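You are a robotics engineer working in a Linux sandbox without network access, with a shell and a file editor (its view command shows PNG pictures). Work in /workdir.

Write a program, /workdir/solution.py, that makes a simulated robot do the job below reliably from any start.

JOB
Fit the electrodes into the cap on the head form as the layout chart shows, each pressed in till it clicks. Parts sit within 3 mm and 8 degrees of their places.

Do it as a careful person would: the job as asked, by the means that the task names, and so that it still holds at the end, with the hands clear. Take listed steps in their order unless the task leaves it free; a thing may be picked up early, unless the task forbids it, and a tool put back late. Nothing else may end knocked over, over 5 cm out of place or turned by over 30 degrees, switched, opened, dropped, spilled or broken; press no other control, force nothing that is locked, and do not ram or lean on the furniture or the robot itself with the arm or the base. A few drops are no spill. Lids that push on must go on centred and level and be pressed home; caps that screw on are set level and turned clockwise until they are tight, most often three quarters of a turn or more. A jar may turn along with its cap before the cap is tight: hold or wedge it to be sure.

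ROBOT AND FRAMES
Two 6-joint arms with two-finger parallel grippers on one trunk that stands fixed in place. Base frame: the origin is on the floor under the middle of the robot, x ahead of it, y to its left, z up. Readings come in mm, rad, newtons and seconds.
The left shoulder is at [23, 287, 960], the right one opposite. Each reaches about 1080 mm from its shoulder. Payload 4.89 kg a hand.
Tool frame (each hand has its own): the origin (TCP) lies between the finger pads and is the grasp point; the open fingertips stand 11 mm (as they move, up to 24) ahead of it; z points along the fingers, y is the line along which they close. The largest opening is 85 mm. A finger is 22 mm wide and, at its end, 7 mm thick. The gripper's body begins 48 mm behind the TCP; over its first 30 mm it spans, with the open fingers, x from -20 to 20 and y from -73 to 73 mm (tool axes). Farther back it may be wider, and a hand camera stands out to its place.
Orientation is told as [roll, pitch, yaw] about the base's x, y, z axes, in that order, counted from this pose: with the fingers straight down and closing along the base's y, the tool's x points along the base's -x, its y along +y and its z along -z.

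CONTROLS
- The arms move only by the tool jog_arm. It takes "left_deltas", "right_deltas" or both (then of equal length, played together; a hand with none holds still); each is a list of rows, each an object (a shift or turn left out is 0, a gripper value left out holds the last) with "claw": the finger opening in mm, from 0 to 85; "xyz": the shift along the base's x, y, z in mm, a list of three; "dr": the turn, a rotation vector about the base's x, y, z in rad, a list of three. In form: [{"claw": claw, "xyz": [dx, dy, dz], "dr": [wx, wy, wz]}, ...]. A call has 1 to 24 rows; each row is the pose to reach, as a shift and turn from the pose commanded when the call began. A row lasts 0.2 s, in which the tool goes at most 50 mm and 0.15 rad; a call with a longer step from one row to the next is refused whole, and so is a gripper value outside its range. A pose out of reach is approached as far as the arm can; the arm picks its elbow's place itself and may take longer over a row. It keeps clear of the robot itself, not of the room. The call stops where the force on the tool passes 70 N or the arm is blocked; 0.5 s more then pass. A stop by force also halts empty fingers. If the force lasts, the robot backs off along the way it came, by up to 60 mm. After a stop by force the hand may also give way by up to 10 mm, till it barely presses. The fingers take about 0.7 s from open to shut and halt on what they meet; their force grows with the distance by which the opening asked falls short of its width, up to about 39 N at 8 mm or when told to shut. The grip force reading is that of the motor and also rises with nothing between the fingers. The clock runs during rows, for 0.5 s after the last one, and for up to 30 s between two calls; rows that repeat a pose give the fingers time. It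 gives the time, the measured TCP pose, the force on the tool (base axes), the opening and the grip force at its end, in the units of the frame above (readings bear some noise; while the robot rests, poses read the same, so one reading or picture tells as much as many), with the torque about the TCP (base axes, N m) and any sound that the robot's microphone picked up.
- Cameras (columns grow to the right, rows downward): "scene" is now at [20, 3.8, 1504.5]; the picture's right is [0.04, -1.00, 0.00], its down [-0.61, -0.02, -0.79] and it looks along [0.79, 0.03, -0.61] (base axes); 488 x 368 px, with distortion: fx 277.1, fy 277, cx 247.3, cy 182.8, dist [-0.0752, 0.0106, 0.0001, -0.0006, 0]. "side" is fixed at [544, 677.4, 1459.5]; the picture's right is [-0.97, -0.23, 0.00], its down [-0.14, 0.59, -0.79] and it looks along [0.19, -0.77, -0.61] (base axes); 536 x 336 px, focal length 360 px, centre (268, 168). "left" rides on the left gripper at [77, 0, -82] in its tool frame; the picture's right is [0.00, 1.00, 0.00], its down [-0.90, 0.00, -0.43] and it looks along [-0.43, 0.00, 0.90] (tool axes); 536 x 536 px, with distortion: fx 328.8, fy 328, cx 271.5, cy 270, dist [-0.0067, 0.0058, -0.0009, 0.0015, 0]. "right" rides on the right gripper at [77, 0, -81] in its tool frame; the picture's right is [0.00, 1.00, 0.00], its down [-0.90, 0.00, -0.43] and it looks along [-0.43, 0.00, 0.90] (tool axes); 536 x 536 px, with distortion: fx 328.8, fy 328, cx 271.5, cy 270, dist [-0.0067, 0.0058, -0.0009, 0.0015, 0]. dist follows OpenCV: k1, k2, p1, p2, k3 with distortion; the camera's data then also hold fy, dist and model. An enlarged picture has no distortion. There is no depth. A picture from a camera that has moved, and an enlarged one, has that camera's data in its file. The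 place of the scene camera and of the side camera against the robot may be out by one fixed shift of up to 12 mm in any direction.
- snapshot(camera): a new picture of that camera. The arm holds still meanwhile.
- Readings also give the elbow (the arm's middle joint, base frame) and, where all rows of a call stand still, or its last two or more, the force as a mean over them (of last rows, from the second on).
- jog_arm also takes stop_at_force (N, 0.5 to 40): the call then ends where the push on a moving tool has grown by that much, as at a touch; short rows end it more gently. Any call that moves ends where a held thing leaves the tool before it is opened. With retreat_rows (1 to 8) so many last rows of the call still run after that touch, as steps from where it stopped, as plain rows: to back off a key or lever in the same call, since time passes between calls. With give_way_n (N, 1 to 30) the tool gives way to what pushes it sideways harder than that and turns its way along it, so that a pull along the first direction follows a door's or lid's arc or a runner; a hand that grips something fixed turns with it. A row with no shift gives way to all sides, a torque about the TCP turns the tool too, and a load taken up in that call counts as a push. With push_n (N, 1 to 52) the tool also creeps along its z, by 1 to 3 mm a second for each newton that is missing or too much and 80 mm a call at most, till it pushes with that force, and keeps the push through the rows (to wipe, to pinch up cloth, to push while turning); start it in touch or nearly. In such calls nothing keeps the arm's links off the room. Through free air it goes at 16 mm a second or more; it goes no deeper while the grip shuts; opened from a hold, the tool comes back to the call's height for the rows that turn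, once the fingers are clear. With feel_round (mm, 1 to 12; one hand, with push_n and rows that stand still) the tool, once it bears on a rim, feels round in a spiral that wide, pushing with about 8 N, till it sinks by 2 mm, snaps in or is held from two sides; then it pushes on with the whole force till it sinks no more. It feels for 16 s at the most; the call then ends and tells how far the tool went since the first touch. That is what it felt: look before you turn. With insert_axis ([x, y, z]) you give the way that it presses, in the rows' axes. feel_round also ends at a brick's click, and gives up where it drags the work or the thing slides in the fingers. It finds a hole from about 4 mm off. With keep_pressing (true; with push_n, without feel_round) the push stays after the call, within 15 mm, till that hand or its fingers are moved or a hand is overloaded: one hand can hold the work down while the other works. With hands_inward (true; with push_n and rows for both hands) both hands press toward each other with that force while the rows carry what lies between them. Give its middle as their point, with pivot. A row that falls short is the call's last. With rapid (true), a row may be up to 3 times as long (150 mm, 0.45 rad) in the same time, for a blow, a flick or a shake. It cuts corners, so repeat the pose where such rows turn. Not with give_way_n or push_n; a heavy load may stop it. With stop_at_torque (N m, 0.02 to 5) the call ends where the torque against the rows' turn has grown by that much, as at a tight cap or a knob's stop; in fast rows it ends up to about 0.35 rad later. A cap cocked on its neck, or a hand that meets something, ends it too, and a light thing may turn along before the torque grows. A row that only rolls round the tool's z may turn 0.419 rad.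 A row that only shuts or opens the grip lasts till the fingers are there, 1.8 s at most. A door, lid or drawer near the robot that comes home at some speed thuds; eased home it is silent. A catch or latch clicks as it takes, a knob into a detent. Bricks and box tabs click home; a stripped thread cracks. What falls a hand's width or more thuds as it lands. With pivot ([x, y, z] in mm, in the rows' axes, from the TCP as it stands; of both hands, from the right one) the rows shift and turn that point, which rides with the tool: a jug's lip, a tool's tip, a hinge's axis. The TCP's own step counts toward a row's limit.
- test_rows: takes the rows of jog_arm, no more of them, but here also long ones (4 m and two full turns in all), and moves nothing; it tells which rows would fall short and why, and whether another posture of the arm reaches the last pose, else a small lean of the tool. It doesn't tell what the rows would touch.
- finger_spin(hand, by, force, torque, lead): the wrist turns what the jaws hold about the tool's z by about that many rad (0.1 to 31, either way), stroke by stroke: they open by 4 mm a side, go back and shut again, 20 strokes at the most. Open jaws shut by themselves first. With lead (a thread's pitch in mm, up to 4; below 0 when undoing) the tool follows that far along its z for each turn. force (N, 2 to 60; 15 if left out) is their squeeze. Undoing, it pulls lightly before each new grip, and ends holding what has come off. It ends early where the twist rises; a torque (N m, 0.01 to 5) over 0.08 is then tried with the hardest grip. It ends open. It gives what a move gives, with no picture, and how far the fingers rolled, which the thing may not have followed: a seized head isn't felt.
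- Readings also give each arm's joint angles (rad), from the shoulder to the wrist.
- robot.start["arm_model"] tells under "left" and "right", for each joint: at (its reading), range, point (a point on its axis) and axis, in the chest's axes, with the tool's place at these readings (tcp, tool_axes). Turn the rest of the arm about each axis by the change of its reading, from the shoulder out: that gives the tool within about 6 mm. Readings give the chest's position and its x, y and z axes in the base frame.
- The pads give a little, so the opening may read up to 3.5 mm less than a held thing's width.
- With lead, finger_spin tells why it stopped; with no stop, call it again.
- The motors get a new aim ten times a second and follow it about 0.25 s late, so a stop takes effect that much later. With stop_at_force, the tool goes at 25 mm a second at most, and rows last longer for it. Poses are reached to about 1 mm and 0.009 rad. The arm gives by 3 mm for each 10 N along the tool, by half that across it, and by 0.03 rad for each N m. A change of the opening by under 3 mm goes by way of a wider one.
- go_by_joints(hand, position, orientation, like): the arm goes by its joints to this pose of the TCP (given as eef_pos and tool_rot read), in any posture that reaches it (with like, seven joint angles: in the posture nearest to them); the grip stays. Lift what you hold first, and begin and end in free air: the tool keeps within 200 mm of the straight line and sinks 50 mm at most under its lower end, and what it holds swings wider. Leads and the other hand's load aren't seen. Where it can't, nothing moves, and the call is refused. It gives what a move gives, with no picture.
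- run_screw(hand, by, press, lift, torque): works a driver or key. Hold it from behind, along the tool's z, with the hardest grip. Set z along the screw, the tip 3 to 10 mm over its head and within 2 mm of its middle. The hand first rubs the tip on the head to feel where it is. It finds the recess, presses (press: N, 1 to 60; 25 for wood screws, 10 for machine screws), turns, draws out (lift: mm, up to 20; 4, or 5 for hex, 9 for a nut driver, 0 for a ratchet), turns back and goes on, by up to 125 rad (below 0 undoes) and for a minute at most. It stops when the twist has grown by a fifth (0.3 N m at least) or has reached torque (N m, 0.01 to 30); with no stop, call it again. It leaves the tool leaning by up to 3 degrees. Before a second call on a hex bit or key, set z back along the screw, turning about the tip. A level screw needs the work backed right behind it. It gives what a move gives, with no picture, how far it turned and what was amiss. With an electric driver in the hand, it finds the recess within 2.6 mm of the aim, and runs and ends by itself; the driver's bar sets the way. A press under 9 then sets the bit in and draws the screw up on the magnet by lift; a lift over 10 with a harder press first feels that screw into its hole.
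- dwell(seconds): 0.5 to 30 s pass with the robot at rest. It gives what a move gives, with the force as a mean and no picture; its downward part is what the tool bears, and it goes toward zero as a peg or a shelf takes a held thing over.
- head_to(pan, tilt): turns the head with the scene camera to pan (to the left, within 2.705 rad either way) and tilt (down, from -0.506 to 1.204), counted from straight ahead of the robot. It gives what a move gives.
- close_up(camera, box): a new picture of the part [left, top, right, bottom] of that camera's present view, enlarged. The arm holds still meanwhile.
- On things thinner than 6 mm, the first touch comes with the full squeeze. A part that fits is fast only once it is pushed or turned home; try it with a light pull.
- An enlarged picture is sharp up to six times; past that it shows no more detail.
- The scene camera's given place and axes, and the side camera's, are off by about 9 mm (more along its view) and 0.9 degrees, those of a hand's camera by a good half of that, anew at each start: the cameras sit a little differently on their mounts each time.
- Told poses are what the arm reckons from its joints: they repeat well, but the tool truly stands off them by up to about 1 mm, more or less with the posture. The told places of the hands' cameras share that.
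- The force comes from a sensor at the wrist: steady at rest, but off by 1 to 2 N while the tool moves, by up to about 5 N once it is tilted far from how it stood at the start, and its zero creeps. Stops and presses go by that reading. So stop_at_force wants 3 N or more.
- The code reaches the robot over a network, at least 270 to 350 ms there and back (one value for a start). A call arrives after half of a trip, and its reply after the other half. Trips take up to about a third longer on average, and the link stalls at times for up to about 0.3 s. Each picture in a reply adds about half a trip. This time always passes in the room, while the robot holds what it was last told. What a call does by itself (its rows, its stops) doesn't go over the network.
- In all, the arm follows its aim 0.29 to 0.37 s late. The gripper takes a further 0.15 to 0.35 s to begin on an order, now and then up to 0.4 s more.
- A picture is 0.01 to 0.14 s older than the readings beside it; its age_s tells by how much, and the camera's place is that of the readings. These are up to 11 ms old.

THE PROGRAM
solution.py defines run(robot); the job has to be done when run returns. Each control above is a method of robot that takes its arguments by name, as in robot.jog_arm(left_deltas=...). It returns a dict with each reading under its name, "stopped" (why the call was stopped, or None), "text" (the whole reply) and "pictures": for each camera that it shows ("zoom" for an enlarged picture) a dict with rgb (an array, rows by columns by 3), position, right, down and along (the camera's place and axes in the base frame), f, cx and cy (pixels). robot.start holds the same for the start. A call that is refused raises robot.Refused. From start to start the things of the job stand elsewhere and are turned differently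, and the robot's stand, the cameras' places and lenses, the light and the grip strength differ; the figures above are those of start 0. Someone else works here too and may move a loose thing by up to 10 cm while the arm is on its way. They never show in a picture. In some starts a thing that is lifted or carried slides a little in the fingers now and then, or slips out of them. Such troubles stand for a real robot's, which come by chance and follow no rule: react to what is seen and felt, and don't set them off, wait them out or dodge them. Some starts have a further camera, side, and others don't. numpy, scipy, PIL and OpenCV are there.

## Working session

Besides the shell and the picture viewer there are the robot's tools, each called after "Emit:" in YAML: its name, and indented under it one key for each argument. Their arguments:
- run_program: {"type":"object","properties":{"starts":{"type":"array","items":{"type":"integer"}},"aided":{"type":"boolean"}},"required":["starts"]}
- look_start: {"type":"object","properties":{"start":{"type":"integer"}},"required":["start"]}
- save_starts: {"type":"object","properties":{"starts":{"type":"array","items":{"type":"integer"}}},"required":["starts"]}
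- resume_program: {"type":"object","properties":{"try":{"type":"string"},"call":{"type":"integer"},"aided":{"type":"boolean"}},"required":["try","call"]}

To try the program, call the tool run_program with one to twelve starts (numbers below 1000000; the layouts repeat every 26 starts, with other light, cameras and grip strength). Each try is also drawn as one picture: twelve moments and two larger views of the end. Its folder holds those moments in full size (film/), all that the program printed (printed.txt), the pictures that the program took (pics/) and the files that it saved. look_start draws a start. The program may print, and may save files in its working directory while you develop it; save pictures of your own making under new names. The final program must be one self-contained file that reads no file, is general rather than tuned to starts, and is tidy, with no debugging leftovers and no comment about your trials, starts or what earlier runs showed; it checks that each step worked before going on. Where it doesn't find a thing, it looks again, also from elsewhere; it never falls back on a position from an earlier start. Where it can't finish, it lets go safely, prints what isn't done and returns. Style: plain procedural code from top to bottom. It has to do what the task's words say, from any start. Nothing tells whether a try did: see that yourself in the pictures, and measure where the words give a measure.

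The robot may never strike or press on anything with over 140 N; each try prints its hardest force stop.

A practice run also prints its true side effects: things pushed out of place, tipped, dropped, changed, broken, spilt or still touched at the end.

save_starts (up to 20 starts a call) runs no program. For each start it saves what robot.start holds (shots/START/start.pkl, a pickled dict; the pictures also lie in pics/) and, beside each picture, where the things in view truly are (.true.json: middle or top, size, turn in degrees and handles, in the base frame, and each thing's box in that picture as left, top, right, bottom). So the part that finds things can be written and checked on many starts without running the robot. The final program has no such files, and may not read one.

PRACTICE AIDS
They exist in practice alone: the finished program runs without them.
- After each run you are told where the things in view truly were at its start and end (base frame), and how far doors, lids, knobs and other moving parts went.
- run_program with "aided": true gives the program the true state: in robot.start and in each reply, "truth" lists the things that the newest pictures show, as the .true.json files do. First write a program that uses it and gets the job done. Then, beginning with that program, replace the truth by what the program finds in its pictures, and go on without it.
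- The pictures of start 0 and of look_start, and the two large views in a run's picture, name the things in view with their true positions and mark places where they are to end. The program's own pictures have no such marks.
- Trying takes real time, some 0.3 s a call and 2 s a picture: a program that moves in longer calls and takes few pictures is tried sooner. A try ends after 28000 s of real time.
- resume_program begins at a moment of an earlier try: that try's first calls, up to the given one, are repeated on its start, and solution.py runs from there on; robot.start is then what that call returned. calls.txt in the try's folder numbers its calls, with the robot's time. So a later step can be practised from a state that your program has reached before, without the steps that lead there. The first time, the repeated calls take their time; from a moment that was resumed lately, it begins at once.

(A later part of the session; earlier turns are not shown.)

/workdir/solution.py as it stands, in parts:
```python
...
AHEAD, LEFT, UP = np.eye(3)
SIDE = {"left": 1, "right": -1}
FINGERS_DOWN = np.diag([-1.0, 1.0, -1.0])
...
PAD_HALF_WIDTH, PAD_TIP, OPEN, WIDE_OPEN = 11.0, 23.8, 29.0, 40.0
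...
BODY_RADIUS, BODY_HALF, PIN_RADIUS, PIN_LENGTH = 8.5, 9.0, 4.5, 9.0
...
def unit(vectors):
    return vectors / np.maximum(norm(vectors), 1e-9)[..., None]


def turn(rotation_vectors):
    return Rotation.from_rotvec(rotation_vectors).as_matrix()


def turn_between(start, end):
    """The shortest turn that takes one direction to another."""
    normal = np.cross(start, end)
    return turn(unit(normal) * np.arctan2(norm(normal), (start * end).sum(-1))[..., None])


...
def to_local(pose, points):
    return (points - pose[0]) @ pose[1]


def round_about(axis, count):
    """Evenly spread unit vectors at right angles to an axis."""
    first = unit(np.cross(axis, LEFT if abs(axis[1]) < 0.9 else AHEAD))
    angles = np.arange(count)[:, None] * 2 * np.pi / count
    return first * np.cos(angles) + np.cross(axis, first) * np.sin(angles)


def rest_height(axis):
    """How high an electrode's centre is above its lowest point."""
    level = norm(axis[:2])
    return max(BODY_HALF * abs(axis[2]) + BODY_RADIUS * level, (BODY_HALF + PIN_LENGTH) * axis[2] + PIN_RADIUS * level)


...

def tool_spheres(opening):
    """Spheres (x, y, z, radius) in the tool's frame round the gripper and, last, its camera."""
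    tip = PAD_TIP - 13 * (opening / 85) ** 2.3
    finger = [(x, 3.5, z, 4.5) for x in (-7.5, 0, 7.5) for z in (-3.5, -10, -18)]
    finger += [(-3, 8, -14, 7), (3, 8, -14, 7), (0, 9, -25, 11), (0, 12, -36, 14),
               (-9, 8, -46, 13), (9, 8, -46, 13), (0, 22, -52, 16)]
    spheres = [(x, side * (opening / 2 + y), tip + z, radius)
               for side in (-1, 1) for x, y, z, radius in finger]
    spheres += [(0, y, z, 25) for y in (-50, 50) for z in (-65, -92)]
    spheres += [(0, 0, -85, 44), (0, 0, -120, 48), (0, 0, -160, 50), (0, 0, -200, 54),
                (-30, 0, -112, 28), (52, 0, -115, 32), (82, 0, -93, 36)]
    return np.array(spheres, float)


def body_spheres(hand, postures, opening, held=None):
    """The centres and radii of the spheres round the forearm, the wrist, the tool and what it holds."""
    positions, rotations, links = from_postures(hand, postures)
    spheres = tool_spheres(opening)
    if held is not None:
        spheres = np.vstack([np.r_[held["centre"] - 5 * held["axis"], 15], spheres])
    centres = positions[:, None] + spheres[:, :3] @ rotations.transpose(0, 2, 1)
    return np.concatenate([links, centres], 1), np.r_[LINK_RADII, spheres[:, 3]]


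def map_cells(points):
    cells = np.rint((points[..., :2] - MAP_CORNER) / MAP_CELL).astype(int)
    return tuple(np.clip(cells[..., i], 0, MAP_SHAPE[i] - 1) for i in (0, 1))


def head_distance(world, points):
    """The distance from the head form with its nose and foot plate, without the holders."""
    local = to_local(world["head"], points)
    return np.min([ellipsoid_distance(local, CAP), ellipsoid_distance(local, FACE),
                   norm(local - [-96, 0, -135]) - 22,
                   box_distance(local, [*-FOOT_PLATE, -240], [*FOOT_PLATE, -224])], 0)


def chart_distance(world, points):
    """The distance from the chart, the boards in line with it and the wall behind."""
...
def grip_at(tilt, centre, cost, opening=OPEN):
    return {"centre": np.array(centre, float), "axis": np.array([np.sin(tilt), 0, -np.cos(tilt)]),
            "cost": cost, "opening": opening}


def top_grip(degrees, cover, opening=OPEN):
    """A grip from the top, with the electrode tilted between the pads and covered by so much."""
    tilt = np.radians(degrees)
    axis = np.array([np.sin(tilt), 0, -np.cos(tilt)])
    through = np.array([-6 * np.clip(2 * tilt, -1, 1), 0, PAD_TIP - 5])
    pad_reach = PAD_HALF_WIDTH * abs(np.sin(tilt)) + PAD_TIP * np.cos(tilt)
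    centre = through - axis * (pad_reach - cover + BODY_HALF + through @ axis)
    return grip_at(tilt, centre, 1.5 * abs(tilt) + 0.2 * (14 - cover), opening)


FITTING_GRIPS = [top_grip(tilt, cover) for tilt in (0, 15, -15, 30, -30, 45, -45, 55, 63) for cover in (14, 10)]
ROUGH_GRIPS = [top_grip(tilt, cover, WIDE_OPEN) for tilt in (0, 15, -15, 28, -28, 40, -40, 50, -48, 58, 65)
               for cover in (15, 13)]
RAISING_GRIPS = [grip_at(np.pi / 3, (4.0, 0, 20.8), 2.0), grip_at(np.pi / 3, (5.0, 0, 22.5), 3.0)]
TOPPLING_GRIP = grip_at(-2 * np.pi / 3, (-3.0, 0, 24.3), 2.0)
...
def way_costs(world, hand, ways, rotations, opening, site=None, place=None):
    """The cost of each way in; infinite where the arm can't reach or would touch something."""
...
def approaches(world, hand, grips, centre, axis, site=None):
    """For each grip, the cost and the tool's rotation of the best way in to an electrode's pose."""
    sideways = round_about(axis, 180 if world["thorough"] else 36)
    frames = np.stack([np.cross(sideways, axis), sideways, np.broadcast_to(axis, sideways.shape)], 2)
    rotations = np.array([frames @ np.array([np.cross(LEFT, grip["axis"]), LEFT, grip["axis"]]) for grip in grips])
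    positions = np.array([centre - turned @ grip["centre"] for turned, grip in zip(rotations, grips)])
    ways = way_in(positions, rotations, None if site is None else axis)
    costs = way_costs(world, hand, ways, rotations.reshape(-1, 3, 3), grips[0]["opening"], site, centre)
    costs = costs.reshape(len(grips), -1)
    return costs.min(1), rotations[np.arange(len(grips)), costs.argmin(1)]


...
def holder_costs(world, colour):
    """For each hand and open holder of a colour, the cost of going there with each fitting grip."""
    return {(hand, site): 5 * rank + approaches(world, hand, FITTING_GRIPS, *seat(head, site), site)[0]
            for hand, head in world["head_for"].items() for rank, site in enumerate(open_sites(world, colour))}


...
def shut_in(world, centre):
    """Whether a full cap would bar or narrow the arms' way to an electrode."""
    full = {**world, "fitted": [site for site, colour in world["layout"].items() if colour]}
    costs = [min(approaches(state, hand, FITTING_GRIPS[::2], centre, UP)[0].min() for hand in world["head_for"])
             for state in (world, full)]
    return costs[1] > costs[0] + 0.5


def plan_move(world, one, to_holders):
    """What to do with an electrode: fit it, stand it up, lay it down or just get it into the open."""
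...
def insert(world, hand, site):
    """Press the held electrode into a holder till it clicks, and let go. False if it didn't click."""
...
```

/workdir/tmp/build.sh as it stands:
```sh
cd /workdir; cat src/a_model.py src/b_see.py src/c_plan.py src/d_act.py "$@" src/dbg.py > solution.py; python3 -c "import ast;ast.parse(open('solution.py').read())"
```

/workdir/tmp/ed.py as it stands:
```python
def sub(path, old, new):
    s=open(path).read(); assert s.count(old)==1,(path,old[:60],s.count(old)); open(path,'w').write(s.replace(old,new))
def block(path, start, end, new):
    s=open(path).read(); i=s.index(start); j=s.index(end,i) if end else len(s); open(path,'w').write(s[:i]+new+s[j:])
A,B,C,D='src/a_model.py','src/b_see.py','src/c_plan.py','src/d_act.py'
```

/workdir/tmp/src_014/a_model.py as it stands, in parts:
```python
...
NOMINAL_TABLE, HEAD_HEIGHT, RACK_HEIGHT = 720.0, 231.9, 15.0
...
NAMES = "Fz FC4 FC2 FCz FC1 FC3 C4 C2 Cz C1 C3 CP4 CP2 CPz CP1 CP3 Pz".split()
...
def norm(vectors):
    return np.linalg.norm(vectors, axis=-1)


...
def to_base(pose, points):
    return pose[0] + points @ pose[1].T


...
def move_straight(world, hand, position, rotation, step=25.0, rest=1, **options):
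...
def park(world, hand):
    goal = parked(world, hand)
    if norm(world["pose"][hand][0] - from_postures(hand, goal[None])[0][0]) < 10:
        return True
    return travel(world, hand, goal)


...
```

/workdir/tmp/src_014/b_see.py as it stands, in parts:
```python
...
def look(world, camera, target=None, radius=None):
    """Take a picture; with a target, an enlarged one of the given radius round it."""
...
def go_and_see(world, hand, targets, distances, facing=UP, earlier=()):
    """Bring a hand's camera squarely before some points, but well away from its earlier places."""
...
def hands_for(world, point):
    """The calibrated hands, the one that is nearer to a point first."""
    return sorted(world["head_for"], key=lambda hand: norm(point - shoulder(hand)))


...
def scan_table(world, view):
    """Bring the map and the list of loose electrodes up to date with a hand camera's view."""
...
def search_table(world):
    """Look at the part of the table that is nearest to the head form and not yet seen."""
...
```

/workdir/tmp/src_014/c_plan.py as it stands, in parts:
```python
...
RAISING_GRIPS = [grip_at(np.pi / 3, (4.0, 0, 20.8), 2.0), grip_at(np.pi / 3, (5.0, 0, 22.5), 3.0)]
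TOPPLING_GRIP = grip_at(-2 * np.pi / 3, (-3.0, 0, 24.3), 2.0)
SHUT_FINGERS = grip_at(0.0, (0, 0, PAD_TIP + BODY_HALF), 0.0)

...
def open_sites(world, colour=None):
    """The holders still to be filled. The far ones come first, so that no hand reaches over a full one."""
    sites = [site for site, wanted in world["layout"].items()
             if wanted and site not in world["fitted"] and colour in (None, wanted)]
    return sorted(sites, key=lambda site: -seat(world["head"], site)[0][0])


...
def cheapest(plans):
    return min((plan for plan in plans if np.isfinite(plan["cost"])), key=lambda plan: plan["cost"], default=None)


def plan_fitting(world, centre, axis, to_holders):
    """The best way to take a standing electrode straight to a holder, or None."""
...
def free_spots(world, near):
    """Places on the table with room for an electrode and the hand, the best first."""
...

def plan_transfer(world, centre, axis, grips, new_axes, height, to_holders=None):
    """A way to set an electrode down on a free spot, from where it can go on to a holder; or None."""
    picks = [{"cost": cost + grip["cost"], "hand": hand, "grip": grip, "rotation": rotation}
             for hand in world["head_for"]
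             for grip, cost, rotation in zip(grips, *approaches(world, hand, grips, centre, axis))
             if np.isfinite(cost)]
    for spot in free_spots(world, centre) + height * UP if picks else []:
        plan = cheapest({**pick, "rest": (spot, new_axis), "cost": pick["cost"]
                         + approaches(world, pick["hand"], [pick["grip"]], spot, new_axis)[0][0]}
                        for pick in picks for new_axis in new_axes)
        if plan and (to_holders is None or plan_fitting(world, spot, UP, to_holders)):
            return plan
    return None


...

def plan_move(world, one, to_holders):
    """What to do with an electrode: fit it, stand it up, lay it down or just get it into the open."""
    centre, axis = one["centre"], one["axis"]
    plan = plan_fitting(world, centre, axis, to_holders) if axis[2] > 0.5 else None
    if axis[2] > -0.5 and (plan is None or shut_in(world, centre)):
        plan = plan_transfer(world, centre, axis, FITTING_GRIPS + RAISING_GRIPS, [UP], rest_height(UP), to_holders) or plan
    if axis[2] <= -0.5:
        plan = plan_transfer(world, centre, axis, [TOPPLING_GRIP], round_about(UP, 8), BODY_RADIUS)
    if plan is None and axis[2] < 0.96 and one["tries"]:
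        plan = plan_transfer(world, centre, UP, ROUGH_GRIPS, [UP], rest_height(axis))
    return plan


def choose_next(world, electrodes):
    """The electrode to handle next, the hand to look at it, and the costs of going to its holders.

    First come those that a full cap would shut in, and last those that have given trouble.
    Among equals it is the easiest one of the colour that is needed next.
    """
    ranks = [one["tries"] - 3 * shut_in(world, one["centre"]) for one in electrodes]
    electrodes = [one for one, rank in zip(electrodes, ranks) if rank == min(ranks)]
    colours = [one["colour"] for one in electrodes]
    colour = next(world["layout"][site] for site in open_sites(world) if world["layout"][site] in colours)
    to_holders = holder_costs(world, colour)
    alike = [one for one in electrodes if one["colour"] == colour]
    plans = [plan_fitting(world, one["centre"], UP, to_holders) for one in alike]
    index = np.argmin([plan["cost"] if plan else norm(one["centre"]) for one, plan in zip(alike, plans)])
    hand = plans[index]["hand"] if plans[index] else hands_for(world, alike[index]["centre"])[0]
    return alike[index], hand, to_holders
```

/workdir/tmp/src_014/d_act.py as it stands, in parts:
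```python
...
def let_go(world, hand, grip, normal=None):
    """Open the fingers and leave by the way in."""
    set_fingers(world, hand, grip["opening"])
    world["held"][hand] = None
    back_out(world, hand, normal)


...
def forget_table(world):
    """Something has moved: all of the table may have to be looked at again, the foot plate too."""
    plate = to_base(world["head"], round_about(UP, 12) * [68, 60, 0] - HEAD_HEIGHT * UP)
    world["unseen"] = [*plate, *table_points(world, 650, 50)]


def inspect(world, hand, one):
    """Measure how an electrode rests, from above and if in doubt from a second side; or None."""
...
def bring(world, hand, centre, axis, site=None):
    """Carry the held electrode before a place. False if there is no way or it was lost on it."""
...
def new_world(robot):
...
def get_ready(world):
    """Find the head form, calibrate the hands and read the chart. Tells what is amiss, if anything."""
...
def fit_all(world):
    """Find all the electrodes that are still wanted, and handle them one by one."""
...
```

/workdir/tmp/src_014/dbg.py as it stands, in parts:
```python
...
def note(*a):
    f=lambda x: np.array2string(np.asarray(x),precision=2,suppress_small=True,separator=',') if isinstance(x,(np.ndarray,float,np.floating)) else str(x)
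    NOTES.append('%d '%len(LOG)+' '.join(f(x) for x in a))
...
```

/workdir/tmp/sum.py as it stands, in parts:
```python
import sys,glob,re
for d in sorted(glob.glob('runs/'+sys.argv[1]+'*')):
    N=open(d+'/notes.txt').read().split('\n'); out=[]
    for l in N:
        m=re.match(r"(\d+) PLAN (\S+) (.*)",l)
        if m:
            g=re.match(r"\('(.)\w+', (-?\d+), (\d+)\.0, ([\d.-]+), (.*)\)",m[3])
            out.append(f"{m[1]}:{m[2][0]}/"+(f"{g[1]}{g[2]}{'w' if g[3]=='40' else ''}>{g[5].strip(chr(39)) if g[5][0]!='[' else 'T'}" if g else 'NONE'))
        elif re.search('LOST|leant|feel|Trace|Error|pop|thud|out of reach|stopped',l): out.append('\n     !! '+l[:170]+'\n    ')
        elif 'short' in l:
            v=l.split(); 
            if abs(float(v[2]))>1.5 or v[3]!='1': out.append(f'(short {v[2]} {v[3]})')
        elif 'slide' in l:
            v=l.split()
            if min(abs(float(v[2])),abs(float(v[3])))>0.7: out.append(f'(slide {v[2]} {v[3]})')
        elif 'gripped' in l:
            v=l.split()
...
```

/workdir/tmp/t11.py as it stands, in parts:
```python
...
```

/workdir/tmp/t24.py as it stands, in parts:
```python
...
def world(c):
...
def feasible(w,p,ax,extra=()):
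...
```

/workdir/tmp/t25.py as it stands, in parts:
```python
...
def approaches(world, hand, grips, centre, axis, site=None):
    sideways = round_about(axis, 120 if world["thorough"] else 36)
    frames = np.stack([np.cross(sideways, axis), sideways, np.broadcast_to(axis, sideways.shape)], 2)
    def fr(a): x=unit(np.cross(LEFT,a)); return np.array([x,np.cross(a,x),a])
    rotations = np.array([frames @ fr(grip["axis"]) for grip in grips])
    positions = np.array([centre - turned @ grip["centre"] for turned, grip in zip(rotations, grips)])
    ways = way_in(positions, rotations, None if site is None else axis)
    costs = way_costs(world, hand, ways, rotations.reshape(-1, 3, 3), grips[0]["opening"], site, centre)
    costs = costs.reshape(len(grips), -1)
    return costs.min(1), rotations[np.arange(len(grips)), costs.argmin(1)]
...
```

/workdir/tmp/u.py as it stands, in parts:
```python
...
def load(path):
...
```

View /workdir/tmp/a.png

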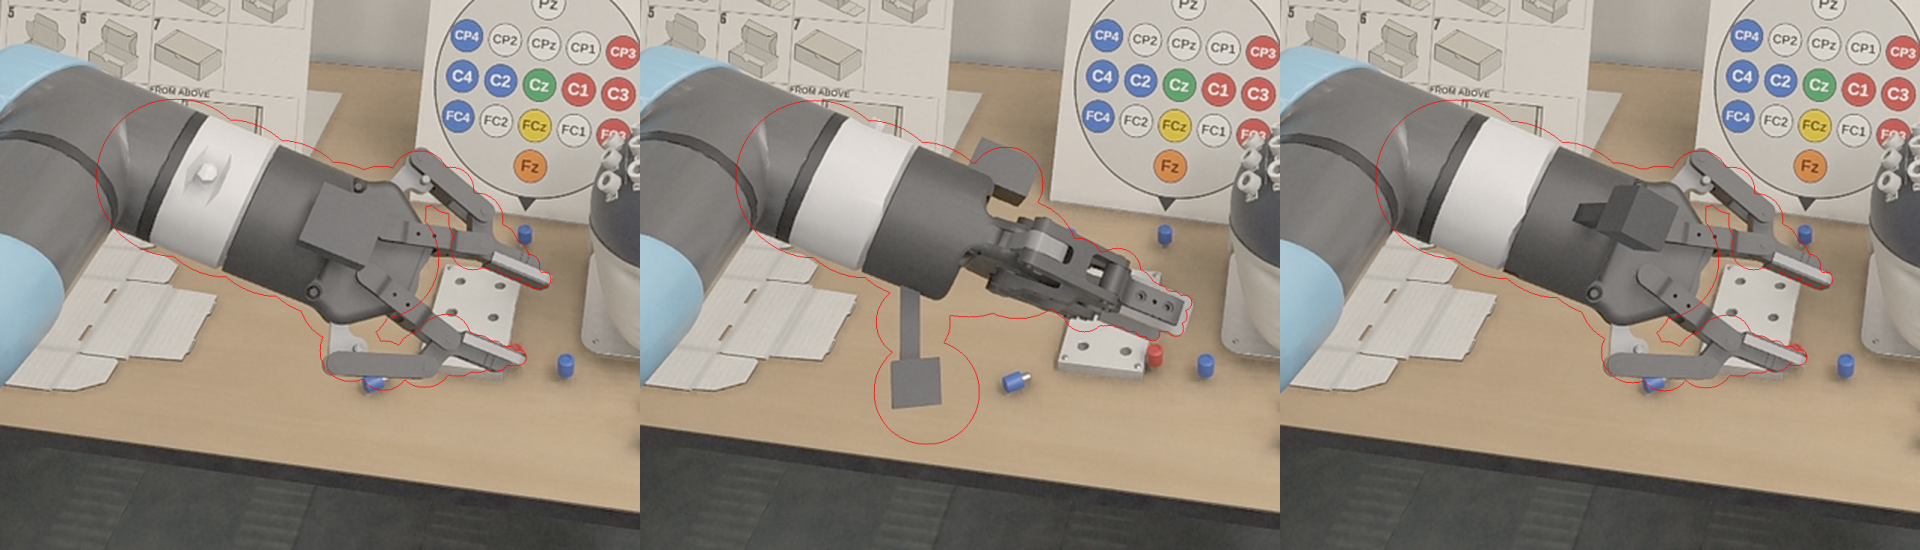

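```bash
cd /workdir; cat > tmp/e32.py <<'E'
import sys; sys.path.insert(0,'tmp')
from ed import *
block(A,'def tool_spheres','def body_spheres','''def tool_spheres(opening):
    """Spheres (x, y, z, radius) in the tool's frame round the gripper and, last, its camera."""
    tip = PAD_TIP - 13 * (opening / 85) ** 2.3
    finger = [(x, 3.5, z, 4.5) for x in (-7.5, 0, 7.5) for z in (-3.5, -10, -18)]
    finger += [(-3, 8, -14, 7), (3, 8, -14, 7), (0, 9, -25, 11), (0, 12, -36, 14),
               (-9, 8, -46, 13), (9, 8, -46, 13), (0, 22, -52, 16), (0, 34, -73, 15)]
    half = [(x, opening / 2 + y, tip + z, radius) for x, y, z, radius in finger]
    half += [(0, 49 + opening / 9, -65 - opening / 4, 18), (0, 26, -84, 26)]
    spheres = [(x, side * y, z, radius) for side in (-1, 1) for x, y, z, radius in half]
    spheres += [(0, 0, z, 45) for z in (-105, -135, -165, -195)]
    spheres += [(0, 0, -75, 34), (-34, 0, -99, 31), (52, 0, -115, 22), (82, 0, -95, 30)]
    return np.array(spheres, float)


''')
sub(C,'''def top_grip(degrees, cover, opening=OPEN):
    """A grip from the top, with the electrode tilted between the pads and covered by so much."""''','''def top_grip(degrees, cover, opening=OPEN, lean=0.0):
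    """A grip from the top: the electrode is tilted along the pads, leans across them and is covered by so much."""''')
sub(C,'''    return grip_at(tilt, centre, 1.5 * abs(tilt) + 0.2 * (14 - cover), opening)
''','''    grip = grip_at(tilt, centre, 1.5 * abs(tilt) + 0.2 * (14 - cover) + 10 * abs(lean), opening)
    return {**grip, "axis": turn(lean * AHEAD) @ axis}
''')
sub(C,'''RAISING_GRIPS =''','''ROUGH_GRIPS += [top_grip(tilt, 11, WIDE_OPEN, lean) for tilt in (0, 15, -15, 30, -30, 45, -45) for lean in (-0.24, 0.24)]
RAISING_GRIPS =''')
sub(C,'''    rotations = np.array([frames @ np.array([np.cross(LEFT, grip["axis"]), LEFT, grip["axis"]]) for grip in grips])
''','''    axes = np.array([grip["axis"] for grip in grips])
    across = unit(np.cross(LEFT, axes))
    rotations = frames @ np.stack([across, np.cross(axes, across), axes], 1)[:, None]
''')
sub(C,'180 if world["thorough"]','120 if world["thorough"]')
E
python3 tmp/e32.py; sh tmp/build.sh; cat > tmp/t27.py <<'E'
from t24 import *
from solution import *
bad=pickle.load(open('tmp/hard.pkl','rb'))[int(sys.argv[1])::2]
dirs=np.vstack([-UP]+[np.sin(t)*round_about(UP,n)-np.cos(t)*UP for t,n in((.2,12),(.4,18),(.6,24),(.8,30),(1.,36),(1.15,36),(1.28,36))])
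ROT=np.vstack([turn_between(-UP,dirs)@turn(s*UP)@FINGERS_DOWN for s in np.arange(8)*np.pi/4])
def sweeps(w,p,z):
    sp=tool_spheres(0)[:9]; tips=np.vstack([sp,sp*[1,-1,1,1]])
    low=(ROT[:,2]@tips[:,:3].T).min(1)-4.5; tip=ROT@np.array([0,0,PAD_TIP-4])
    res=[]
    for d in round_about(UP,16):
        end=p+35*d
        pts=p+np.array([10,22,35])[:,None]*d
        if min(head_distance(w,pts).min(),chart_distance(w,pts).min())<7.5 or (z<15 and w['room'][map_cells(pts)].min()<7): continue
        base=p-tip; base[:,2]=p[2]+1-low
        ways=np.stack([base-26*d+20*UP*(-ROT[:,2:,2]>.6)-20*ROT[:,:,2],base-26*d,base+10*d],1)
        c=min(way_costs(w,h,ways,ROT,0.,None,p).min() for h in SIDE)
        if np.isfinite(c): res.append((c,end))
    return res
for c in bad:
    w,p,ax=world(c)
    if feasible(w,p,ax): continue
    r=sweeps(w,p,c[3]); ok=False
    for _,e in sorted(r,key=lambda x:-min(head_distance(w,x[1]+100*UP),chart_distance(w,x[1])))[:3]:
        l=to_local(w['head'],e); e=e.copy(); e[2]=w['table']+8.5+8*(abs(l[0])<82 and abs(l[1])<77)
        if feasible(w,e,ax): ok=True; break
    print(f"{c[0]}:({c[1][0]:.0f},{c[1][1]:.0f}){'P' if c[3]==8 else ''}={len(r)}{'+' if ok else ''}",end=' ',flush=True)
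E
(timeout 560 python3 tmp/t27.py 0 > tmp/o0.txt 2>&1 & timeout 560 python3 tmp/t27.py 1 > tmp/o1.txt 2>&1; wait); cat tmp/o0.txt tmp/o1.txt
```

```text
1:(102,3)=8+ 18:(-59,-22)P=0 10:(12,-44)P=0 8:(-49,25)P=0 25:(148,178)=1+ 5:(165,26)=1 17:(26,-99)=0 9:(46,36)P=0 16:(59,24)P=0 2:(169,-17)=1 16:(-18,54)P=0 22:(54,-35)P=4+ 0:(136,-55)=2 6:(-9,-48)P=0 14:(143,-17)=6+ 21:(145,76)=3+ 24:(-5,53)P=0 17:(39,-177)=0 10:(98,49)=2+ 15:(58,103)=0 25:(-31,-36)P=0 15:(134,200)=0 10:(-32,-50)P=0 19:(44,30)P=0 20:(-47,31)P=0 12:(-53,-13)P=0 3:(-44,-21)P=0 12:(-36,-48)P=0 22:(5,53)P=0 8:(-19,-46)P=0 4:(141,4)=2+ 17:(-51,-14)P=0 17:(46,-44)P=0 17:(19,-49)P=0 3:(148,-85)=0 16:(-44,15)P=0 15:(-18,64)P=4+ 7:(161,194)=0 5:(159,11)=2 6:(170,-41)=4+ 9:(-58,-12)P=0 21:(-54,30)P=0 24:(-34,36)P=0 4:(62,39)P=7+ 13:(-45,28)P=0 11:(-9,-46)P=0 10:(161,186)=0 17:(60,-218)=0 7:(8,61)P=3+ 17:(54,-44)P=0 
```

```bash
cd /workdir; cat > tmp/e33.py <<'E'
import sys; sys.path.insert(0,'tmp')
from ed import *
block(C,'def shut_in','def plan_move','''def shut_in(world, centre):
    """Whether a full cap would bar or narrow the arms' way to an electrode, lying or else standing."""
    full = {**world, "fitted": [site for site, colour in world["layout"].items() if colour]}
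    for grips, height in ((ROUGH_GRIPS[::2], BODY_RADIUS), (FITTING_GRIPS[::2], rest_height(UP))):
        place = np.r_[centre[:2], world["table"] + height]
        now, later = (min(approaches(state, hand, grips, place, UP)[0].min() for hand in world["head_for"])
                      for state in (world, full))
        if np.isfinite(now):
            return later > now + 0.5
    return False


''')
E
python3 tmp/e33.py; sh tmp/build.sh; python3 - <<'E'
import sys; sys.path.insert(0,'tmp'); sys.path.insert(0,'.')
from u import *
import solution as S
w=pickle.load(open('runs/014_start84/world.pkl','rb')); w['loose']=[]
p=np.array([911.2,-280.2,w['table']+8.5]); one={'colour':'yellow','centre':p,'axis':np.array([0,1.,0]),'tries':1}
for f in (w['fitted'],[]):
  for th in (False,True):
    w['fitted']=f; w['thorough']=th; pl=S.plan_move(w,one,S.holder_costs(w,'yellow')); print(len(f),th,S.shut_in(w,p),pl and (pl['hand'],pl['cost'],pl['grip']))
E
(timeout 570 python3 tmp/t5.py 6 17 0 1 2 3 4 5 7 8 9 10 11 > tmp/dry_a.txt 2>&1 & timeout 570 python3 tmp/t5.py 12 13 14 15 16 18 19 20 21 22 23 24 25 > tmp/dry_b.txt 2>&1; wait); cat tmp/dry_a.txt tmp/dry_b.txt
```

```text
10 False False ('right', np.float64(5.154859635407284), {'centre': array([-0. ,  0. , 21.8]), 'axis': array([ 0.        ,  0.23770263, -0.97133797]), 'cost': np.float64(3.0), 'opening': 40.0})
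10 True False ('right', np.float64(2.5834141381131563), {'centre': array([ 3.36509186,  0.        , 19.63411039]), 'axis': array([-0.25881905,  0.        , -0.96592583]), 'cost': np.float64(0.19269908169872413), 'opening': 40.0})
0 False False ('right', np.float64(5.154859635407284), {'centre': array([-0. ,  0. , 21.8]), 'axis': array([ 0.        ,  0.23770263, -0.97133797]), 'cost': np.float64(3.0), 'opening': 40.0})
0 True False ('right', np.float64(2.5834141381131563), {'centre': array([ 3.36509186,  0.        , 19.63411039]), 'axis': array([-0.25881905,  0.        , -0.96592583]), 'cost': np.float64(0.19269908169872413), 'opening': 40.0})
6 l-15>CP4 r0>CP3 r-15>C4 r-15>C2 r-15>Cz r-15>C1 r-30>C3 r15>FC4 r15>FC3 r0>FCz l-30>Fz | 171s cpu39
17 l55>CP3 l-45>C3 l0>T l-15>C1 later l-15>Cz l0>CP4 l15>C2 l0>FCz l-30>C4 l30>Fz l-30>FC4 later NOPLAN[  88. -212.] | 152s cpu42
0 l-15>CP4 r-15>CP3 l60>T l0>C4 l-15>C2 r-15>Cz r-15>C1 l-45>C3 l-30>FC4 l-30>FC3 r-15>FCz r0>Fz | 180s cpu52
1 r-30>CP3 l0>CP4 l-45>C3 l0>C2 l-15>Cz l-30>C1 l-30>C4 l-30>FC3 l30>FC4 l-15>FCz l15>Fz | 145s cpu48
2 l0>CP4 r0>CP3 r-30>C4 r-15>C2 r0>Cz r0>C1 r-15>C3 l-15>FC4 l-30>FC3 l0>FCz l0>Fz | 145s cpu59
3 l-15>CP4 r0>CP3 l0>C4 l-15>C2 l-30>Cz r0>C1 r-15>C3 r-30>FC4 l-30>FC3 l15>FCz l0>Fz | 164s cpu57
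4 l-30>CP4 l0>C4 l-15>C2 l-30>FC4 l-30>Cz l-15>CP3 l0>C1 l0>FCz l-30>C3 l0>Fz l45>FC3 | 136s cpu65
5 l-15>CP4 r-15>CP3 l0>C4 l-30>C2 l-15>Cz l-30>C1 l-45>C3 l-30>FC4 l-45>FC3 r-30>FCz r0>Fz | 169s cpu50
7 l-45>CP4 l-30>C4 l-30>C2 l0>FC4 l-30>Cz r0>CP3 r15>C1 l0>FCz l-30>C3 l0>Fz l15>FC3 | 152s cpu74
8 l-15>CP3 l0>CP4 l0>C3 l-30>C1 l-30>Cz l0>C2 l15>C4 l-30>FC3 l15>FC4 l-30>FCz l-15>Fz | 125s cpu67
12 l-45>CP4 l-15>C4 l-15>C2 l-15>FC4 l0>Cz r0>CP3 r15>C1 l0>FCz l60>T l0>C3 r-15>Fz r0>FC3 | 178s cpu55
13 l0>CP4 l15>C4 l-30>C2 l15>FC4 l15>Cz l0>CP3 later l0>C1 l0>FCz l-15>C3 later r0w>T r60>T r0>Fz l0w>T l60>T l0>FC3 | 196s cpu76
14 r0>CP3 l0>CP4 r0>C3 r-15>C2 r0>Cz r0>C1 l0>C4 r-15>FC3 l0>FC4 l-15>FCz l-15>Fz | 146s cpu54
15 l63>CP4 l-45>C4 r-30>C2 l-45>FC4 l-45>Cz r0>CP3 r0>C1 r-30>FCz r-15>C3 r0>Fz r-30>FC3 | 199s cpu44
16 r-15>CP3 l-15>CP4 r-15>C3 l0>C2 r-15>Cz r-30>C1 r-30>C4 r-45>FC3 r-30>FC4 l-15>FCz l0>Fz | 172s cpu47
18 l-45>CP4 l-30>C4 r-30>C2 r-45>FC4 r0>Cz r-15>CP3 r-30>C1 l0>FCz l-15>C3 l0>Fz l-30>FC3 | 156s cpu50
19 l0>CP4 r0>CP3 l0>C4 l0>C2 r0>Cz r-15>C1 r-15>C3 l15>FC4 l-45>FC3 r0>FCz r-30>Fz | 156s cpu53
20 l-15>CP4 r0>CP3 r-15>C4 r0>C2 r15>Cz r-15>C1 r-30>C3 l-30>FC4 l0>FCz l-45>FC3 r30>Fz | 160s cpu62
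21 l-30>CP4 r-15>CP3 r-15>C4 l-30>C2 r0>Cz r15>C1 r55>C3 r-15>FC4 r-15>FCz l55>FC3 r55>Fz | 194s cpu51
```

```bash
cd /workdir; grep "PLAN\|anyhow\|gripped" runs/011_start43/notes.txt | sed -n '22,60p' | cut -c1-140; grep "PLAN\|anyhow\|gripped" runs/011_start44/notes.txt | tail -16 | cut -c1-140
```

```text
252 PLAN blue None
258 anyhow 0.09 [944.97,223.83, 17.75] [ 0.  ,-0.01, 1.  ] [1.0, 1.0]
258 PLAN red None
264 anyhow 0.18 [1028.42, 193.62,  17.54] [0.,0.,1.] [1.0, 1.0]
264 PLAN yellow None
269 anyhow 0.25 [565.46,445.58,  7.78] [-0.9 ,-0.44,-0.01] [-0.91, -0.86]
269 PLAN blue ('left', 0, 40.0, -0.2, [562.0, 273.0, 729.0])
275 gripped 16.7 [-1. , 0.1, 0.6] [ 0.8 , 1.19,-0.19]
291 anyhow 0.24 [562.38,274.73,  8.44] [ 1.  ,-0.01,-0.01] [0.93, 1.0]
291 PLAN blue None
296 anyhow 0.22 [562.53,274.69,  7.92] [ 1.  ,-0.01, 0.03] [0.85, 0.89]
296 PLAN blue ('left', 0, 40.0, -0.2, [498.0, 401.0, 729.0])
302 gripped 16.7 [0. ,0.1,0. ] [ 0.44, 1.3 ,-0.38]
319 anyhow 0.24 [498.15,398.15,  8.62] [-0.94,-0.33, 0.04] [-0.89, -1.0]
319 PLAN blue None
324 anyhow 0.2 [498.69,398.15,  7.98] [0.94,0.34,0.02] [0.91, 0.87]
324 PLAN blue ('left', 0, 40.0, -0.2, [530.0, 305.0, 729.0])
330 gripped 17.2 [-0.2, 0.2, 0.4] [ 0.89, 1.48,-0.48]
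347 anyhow 0.25 [534.01,302.94,  8.14] [-0.99,-0.17, 0.03] [-0.9, -1.0]
347 PLAN blue None
352 anyhow 0.22 [534.01,303.11,  8.06] [0.98,0.17,0.03] [0.9, 0.88]
352 PLAN blue ('right', 0, 40.0, -0.2, [593.0, 242.0, 729.0])
360 gripped 16.7 [0. ,0.3,1.1] [0.19,0.76,0.52]
379 anyhow 0.22 [591.7 ,240.59,  7.72] [-0.76,-0.66,-0.01] [-0.82, -0.85]
379 PLAN blue ('left', 60, 29.0, 2.8, [530.0, 305.0, 739.0])
385 gripped 16.7 [ 0.1, 1.5,-0.3] [ 0.28,-1.67,-0.24]
404 anyhow 0.31 [530.72,306.23, 17.87] [-0.25,-0.  , 0.97] [1.0, 1.0]
404 PLAN blue ('left', 0, 29.0, 0.5, 'FC4')
410 gripped 16.7 [-0.2,-0.4, 0.7] [ 0.72, 1.16,-0.58]
428 anyhow 0.12 [945.05,224.03, 16.59] [-0.02,-0.  , 1.  ] [1.0, 1.0]
428 PLAN red None
434 anyhow 0.12 [1028.64, 193.4 ,  17.71] [ 0.01,-0.  , 1.  ] [1.0, 1.0]
434 PLAN yellow None
439 anyhow 0.13 [944.8 ,224.22, 17.87] [-0.01,-0.01, 1.  ] [1.0, 1.0]
439 PLAN red None
444 anyhow 0.1 [1028.35, 193.41,  17.83] [0.,0.,1.] [1.0, 1.0]
444 PLAN yellow None
449 anyhow 0.12 [944.59,224.09, 17.52] [-0.  ,-0.01, 1.  ] [1.0, 1.0]
449 PLAN red None
346 PLAN red ('left', 0, 29.0, 0.5, 'FC3')
353 gripped 16.8 [0.4,0.1,1. ] [ 0.4 ,-1.19, 0.4 ]
370 anyhow 0.18 [912.35,-69.56,  8.19] [-0.92, 0.38,-0.02] [0.66, 0.77]
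370 PLAN orange ('left', 40, 40.0, 1.8, [575.0, -47.0, 729.0])
376 gripped 24.3 [-1.2, 0.2, 3.1] [1.37,0.46,1.51]
391 anyhow 0.14 [574.24,-48.89,  8.23] [ 0.81,-0.59, 0.02] [0.78, 0.82]
391 PLAN orange None
396 anyhow 0.12 [574.21,-48.79,  7.84] [ 0.81,-0.59, 0.04] [0.73, 0.69]
396 PLAN orange ('left', 0, 40.0, -0.2, [512.0, -111.0, 729.0])
401 gripped 16.8 [-0.3, 0. , 1.4] [-0.73,-1.07, 0.3 ]
417 anyhow 0.13 [ 511.61,-108.27,   8.64] [ 0.77,-0.63,-0.02] [0.83, 1.0]
417 PLAN orange ('right', 60, 29.0, 3.0, [575.0, -47.0, 739.0])
425 gripped 16.8 [-0.6, 0.4, 0.7] [-0.18, 1.12, 0.02]
443 anyhow 0.08 [575.58,-47.19, 17.52] [-0., 0., 1.] [1.0, 1.0]
443 PLAN orange ('right', 0, 29.0, 0.2, 'Fz')
449 gripped 16.8 [ 0.7,-0.1, 0.9] [ 0.64,-0.57, 0.26]
```

```bash
cd /workdir; grep -c "LAYING" src/c_plan.py; cat > tmp/e34.py <<'E'
import sys; sys.path.insert(0,'tmp')
from ed import *
sub(C,'''TOPPLING_GRIP = grip_at(-2 * np.pi / 3, (-3.0, 0, 24.3), 2.0)
''','''LAYING_GRIPS = [grip_at(np.pi / 2, (0, 0, 19.0), 0.0), grip_at(-np.pi / 2, (0, 0, 19.0), 0.0),
                grip_at(-2 * np.pi / 3, (-3.0, 0, 24.3), 2.0)]
''')
block(C,'def plan_transfer','def shut_in','''def can_go_on(world, centre, axis, to_holders):
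    """Whether an electrode that is set down so can be stood up or, if it stands, be fitted."""
    if axis[2] < 0.5:
        return any(np.isfinite(approaches(world, hand, RAISING_GRIPS, centre, axis)[0]).any()
                   for hand in world["head_for"])
    return to_holders is None or plan_fitting(world, centre, axis, to_holders) is not None


def plan_transfer(world, centre, axis, grips, new_axes, height, to_holders=None):
    """A way to set an electrode down on a free spot, from where it can go on; or None."""
    picks = [{"cost": cost + grip["cost"], "hand": hand, "grip": grip, "rotation": rotation}
             for hand in world["head_for"]
             for grip, cost, rotation in zip(grips, *approaches(world, hand, grips, centre, axis))
             if np.isfinite(cost)]
    for spot in free_spots(world, centre) + height * UP if picks else []:
        plan = cheapest({**pick, "rest": (spot, new_axis), "cost": pick["cost"]
                         + approaches(world, pick["hand"], [pick["grip"]], spot, new_axis)[0][0]}
                        for new_axis in new_axes if can_go_on(world, spot, new_axis, to_holders)
                        for pick in picks)
        if plan:
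            return plan
    return None


''')
block(C,'def plan_move','def choose_next','''def plan_move(world, one, to_holders):
    """What to do with an electrode: fit it, stand it up, lay it handily or just get it into the open."""
    centre, axis = one["centre"], one["axis"]
    plan = plan_fitting(world, centre, axis, to_holders) if axis[2] > 0.5 else None
    if axis[2] > -0.5 and (plan is None or shut_in(world, centre)):
        grips = FITTING_GRIPS + RAISING_GRIPS
        plan = plan_transfer(world, centre, axis, grips, [UP], rest_height(UP), to_holders) or plan
    if plan is None and axis[2] <= 0.5:
        plan = plan_transfer(world, centre, axis, LAYING_GRIPS, round_about(UP, 8), BODY_RADIUS)
    if plan is None and axis[2] < 0.96 and one["tries"]:
        plan = plan_transfer(world, centre, UP, ROUGH_GRIPS, [UP], rest_height(axis))
    return plan


''')
E
python3 tmp/e34.py; sh tmp/build.sh; (python3 tmp/t11.py 1 > tmp/drop_1.txt 2>&1 & python3 tmp/t11.py 2 > tmp/drop_2.txt 2>&1; wait); cat tmp/drop_[12].txt | wc -l; cat tmp/drop_[12].txt | grep -c NOPLAN; cat tmp/drop_[12].txt | grep -v '\] [lr]60>T [lr]-\?[0-9]*>Cz$' | cut -c1-130
```

```text
0
82
9
13 [141.   8.] 0 [661. -66.] later later NOPLAN[141.   8.](m5 s0.0)
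11 [102.   5.] 0 [876. -80.] later later NOPLAN[102.   5.]
16 [113. -13.] 0 [928. -46.] later r58w>T l60>T l-15>Cz
23 [-23.  43.] 8 [748. -40.] later later NOPLAN[-23.  43.](m9 s0.8)
0 [-101.  -60.] 0 [709. -89.] later r-28w>T l60>T l-15>Cz
0 [110.  63.] 0 [925.  23.] later l-40w>T l60>T l-15>Cz
17 [-37. -38.] 8 [817. 227.] later later NOPLAN[-37. -38.](m9 s0.8)
14 [ 87. 124.] 0 [848.  42.] later l0w>T l60>T l-15>Cz
11 [   8. -168.] 15 [ 782. -253.] r60>T[5] r0>Cz
12 [58. 10.] 8 [ 752. -140.] later later NOPLAN[58. 10.](m9 s0.8)
10 [ -2. 226.] 15 [925.  60.] l60>T[6] l-15>Cz
13 [-41. 125.] 0 [618. 147.] later l-15w>T l60>T l0>Cz
16 [  56. -165.] 15 [ 870. -197.] r60>T[5] r-15>Cz
25 [40. 56.] 8 [ 764. -181.] later l58w>T(m9 s0.4) r60>T r0>Cz
3 [-45. 123.] 0 [732.  41.] later l-15w>T l60>T l-15>Cz
16 [18. 58.] 8 [833.  25.] later l58w>T(m9 s0.4) l60>T l-15>Cz
4 [-132.   67.] 0 [587. 105.] l-90>T l60>T l0>Cz
9 [-97.  61.] 0 [670. -13.] l60>T[6] l-15>Cz
1 [ 100. -215.] 0 [ 879. -299.] r-90>T l60>T l-15>Cz
8 [ -22. -181.] 15 [711.  89.] l60>T[6] l0>Cz
21 [-120.  -11.] 0 [ 688. -232.] later r-40w>T l60>T r0>Cz
15 [  63. -136.] 15 [ 793. -319.] r-90>T l60>T r0>Cz
12 [ 111. -145.] 0 [ 684. -290.] r-90>T l60>T(pre-6) l0>Cz
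7 [ 63. 107.] 0 [891. -73.] later l40w>T l-90>T r60>T r0>Cz
19 [  84. -230.] 0 [ 838. -318.] later r0w>T l60>T l-15>Cz
16 [-73. 118.] 0 [741.  86.] later l-15w>T l60>T l-15>Cz
9 [133. 224.] 0 [908. 138.] l-90>T l60>T l-15>Cz
11 [-122.  196.] 0 [652. 112.] l-90>T l60>T l-15>Cz
4 [-40. 176.] 15 [730. 114.] l60>T[5] l0>Cz
1 [ -35. -126.] 0 [ 745. -210.] later r-28w>T l60>T l-15>Cz
16 [127. 209.] 0 [941. 176.] l90>T l60>T l-15>Cz
21 [ -33. -150.] 15 [ 761. -379.] r60>T[5] r0>Cz
6 [ 54. 168.] 15 [ 826. -118.] l-90>T l60>T r0>Cz
11 [ -85. -192.] 0 [ 689. -276.] r-120>T l60>T l-15>Cz
10 [-96.  50.] 0 [736.  -5.] later r-40w>T l60>T r0>Cz
0 [145. -26.] 0 [955. -68.] later later NOPLAN[145. -26.](m6 s0.2)
1 [  34. -199.] 15 [ 814. -282.] r90>T l60>T l-15>Cz
1 [115.  29.] 0 [894. -55.] later l50w>T l60>T l-15>Cz
16 [-33.  33.] 8 [782.   1.] later later NOPLAN[-33.  33.](m8 s1.0)
6 [ 71. 183.] 15 [ 844. -103.] l-90>T l60>T r0>Cz
6 [-65.  -6.] 8 [ 699. -285.] later later NOPLAN[-65.  -6.](m9 s0.8)
2 [-99. -68.] 0 [ 654. -145.] r-120>T l60>T l-15>Cz
0 [-102. -117.] 0 [ 704. -146.] r-90>T r60>T r-15>Cz
4 [-59. 214.] 15 [743. 155.] l-90>T l60>T l0>Cz
3 [-114.  151.] 0 [665.  73.] r90>T l60>T l-15>Cz
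11 [66. 25.] 8 [840. -59.] later later NOPLAN[66. 25.](m9 s0.6)
17 [105. 129.] 0 [800. 446.] l-90>T r60>T l-15>Cz
12 [  33. -171.] 15 [ 609. -255.] r-90>T l60>T(pre-6) l0>Cz
11 [-89. 146.] 0 [685.  62.] later l0w>T l60>T l-15>Cz
17 [ 14. 216.] 15 [674. 443.] l60>T[5] l0>Cz
9 [ 11. 239.] 0 [786. 159.] later l28w>T l60>T l-15>Cz
5 [ 98. 156.] 0 [920. 115.] l-90>T l60>T l-15>Cz
11 [-47.  98.] 0 [727.  14.] later l-28w>T l60>T l-15>Cz
1 [115.  53.] 0 [895. -30.] later l-28w>T l60>T l-15>Cz
17 [81. 20.] 8 [860. 351.] later l-40w>T(m9 s0.2) r-90>T r60>T l-15>Cz
19 [ -4. 169.] 15 [769.  85.] l-90>T l60>T l-15>Cz
14 [ 75. 102.] 0 [836.  20.] l-120>T l60>T l-15>Cz
9 [  27. -153.] 15 [ 782. -233.] r-90>T l60>T l-15>Cz
17 [144.  69.] 0 [870. 431.] l-90>T r60>T l-15>Cz
12 [  45. -125.] 0 [ 649. -230.] later r-15w>T l60>T l0>Cz
```

```bash
cd /workdir; cat > tmp/stress.py <<'E'


_aligned = aligned
RNG = np.random.default_rng(0)
def aligned(world, hand, centre, axis):
    position, rotation = _aligned(world, hand, centre, axis)
    if centre[2] > world["table"] + 100 and RNG.random() < 0.45:
        off = RNG.uniform(2.0, 4.0) * round_about(axis, 36)[RNG.integers(36)]
        note("SKEW", off, norm(off))
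        position = position + off
    return position, rotation


def scatter(world, count):
    done = []
    for _ in range(count):
        fresh = [one for one in world["loose"] if all(norm(one["centre"][:2] - p[:2]) > 60 for p in done) and norm(one["centre"] - world["head"][0]) < 430]
        if not fresh:
            break
        one = {**fresh[RNG.integers(len(fresh))], "tries": 0}
        one = inspect(world, hands_for(world, one["centre"])[0], one)
        if not one or one["axis"][2] < 0.9:
            continue
        picks = [{"cost": cost + grip["cost"], "hand": hand, "grip": grip, "rotation": rotation} for hand in world["head_for"]
                 for grip, cost, rotation in zip(FITTING_GRIPS, *approaches(world, hand, FITTING_GRIPS, one["centre"], UP)) if np.isfinite(cost)]
        for _ in range(60):
            l = np.r_[RNG.uniform(-150, 135), RNG.uniform(-190, 190), -HEAD_HEIGHT + 38]
            spot = to_base(world["head"], l)
            if norm(l[:2] / [100, 90]) < 1 or any(norm(spot[:2] - o["centre"][:2]) < 45 for o in world["loose"]):
                continue
            axis = unit(UP + 0.8 * round_about(UP, 12)[RNG.integers(12)])
            plan = cheapest({**p, "cost": p["cost"] + approaches(world, p["hand"], [p["grip"]], spot, axis)[0][0]} for p in picks)
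            if plan:
                break
        if plan and pick(world, one, plan):
            hand = plan["hand"]
            if bring(world, hand, spot, axis):
                move_straight(world, hand, *_aligned(world, hand, spot, axis), step=10)
            note("TIPPED", one["colour"], l[:2])
            let_go(world, hand, plan["grip"])
            done.append(spot)
            if go_and_see(world, hand, spot - 20 * UP, (270, 340)):
                scan_table(world, look(world, hand))


def run(robot):
    global RNG
    RNG = np.random.default_rng(int(abs(robot.start["left_eef_pos"][0]) * 10))
    world = new_world(robot)
    get_ready(world)
    forget_table(world)
    while len(world["loose"]) < 11 and world["unseen"]:
        search_table(world)
    scatter(world, 8)
    note("SCATTERED")
    fit_all(world)
    for hand in SIDE:
        park(world, hand)
    print("open", [NAMES[s] for s in open_sites(world)], "clicks", world["clicks"])
E
sed -i 's/LOST|leant|feel|/LOST|SCATT|leant|feel|/' tmp/sum.py; sed -i "s/        elif 'short' in l:/        elif 'SKEW' in l: out.append('SKEW'+l.split()[-1])\n        elif 'short' in l:/" tmp/sum.py; sh tmp/build.sh tmp/stress.py; echo built
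```

```text
built
```

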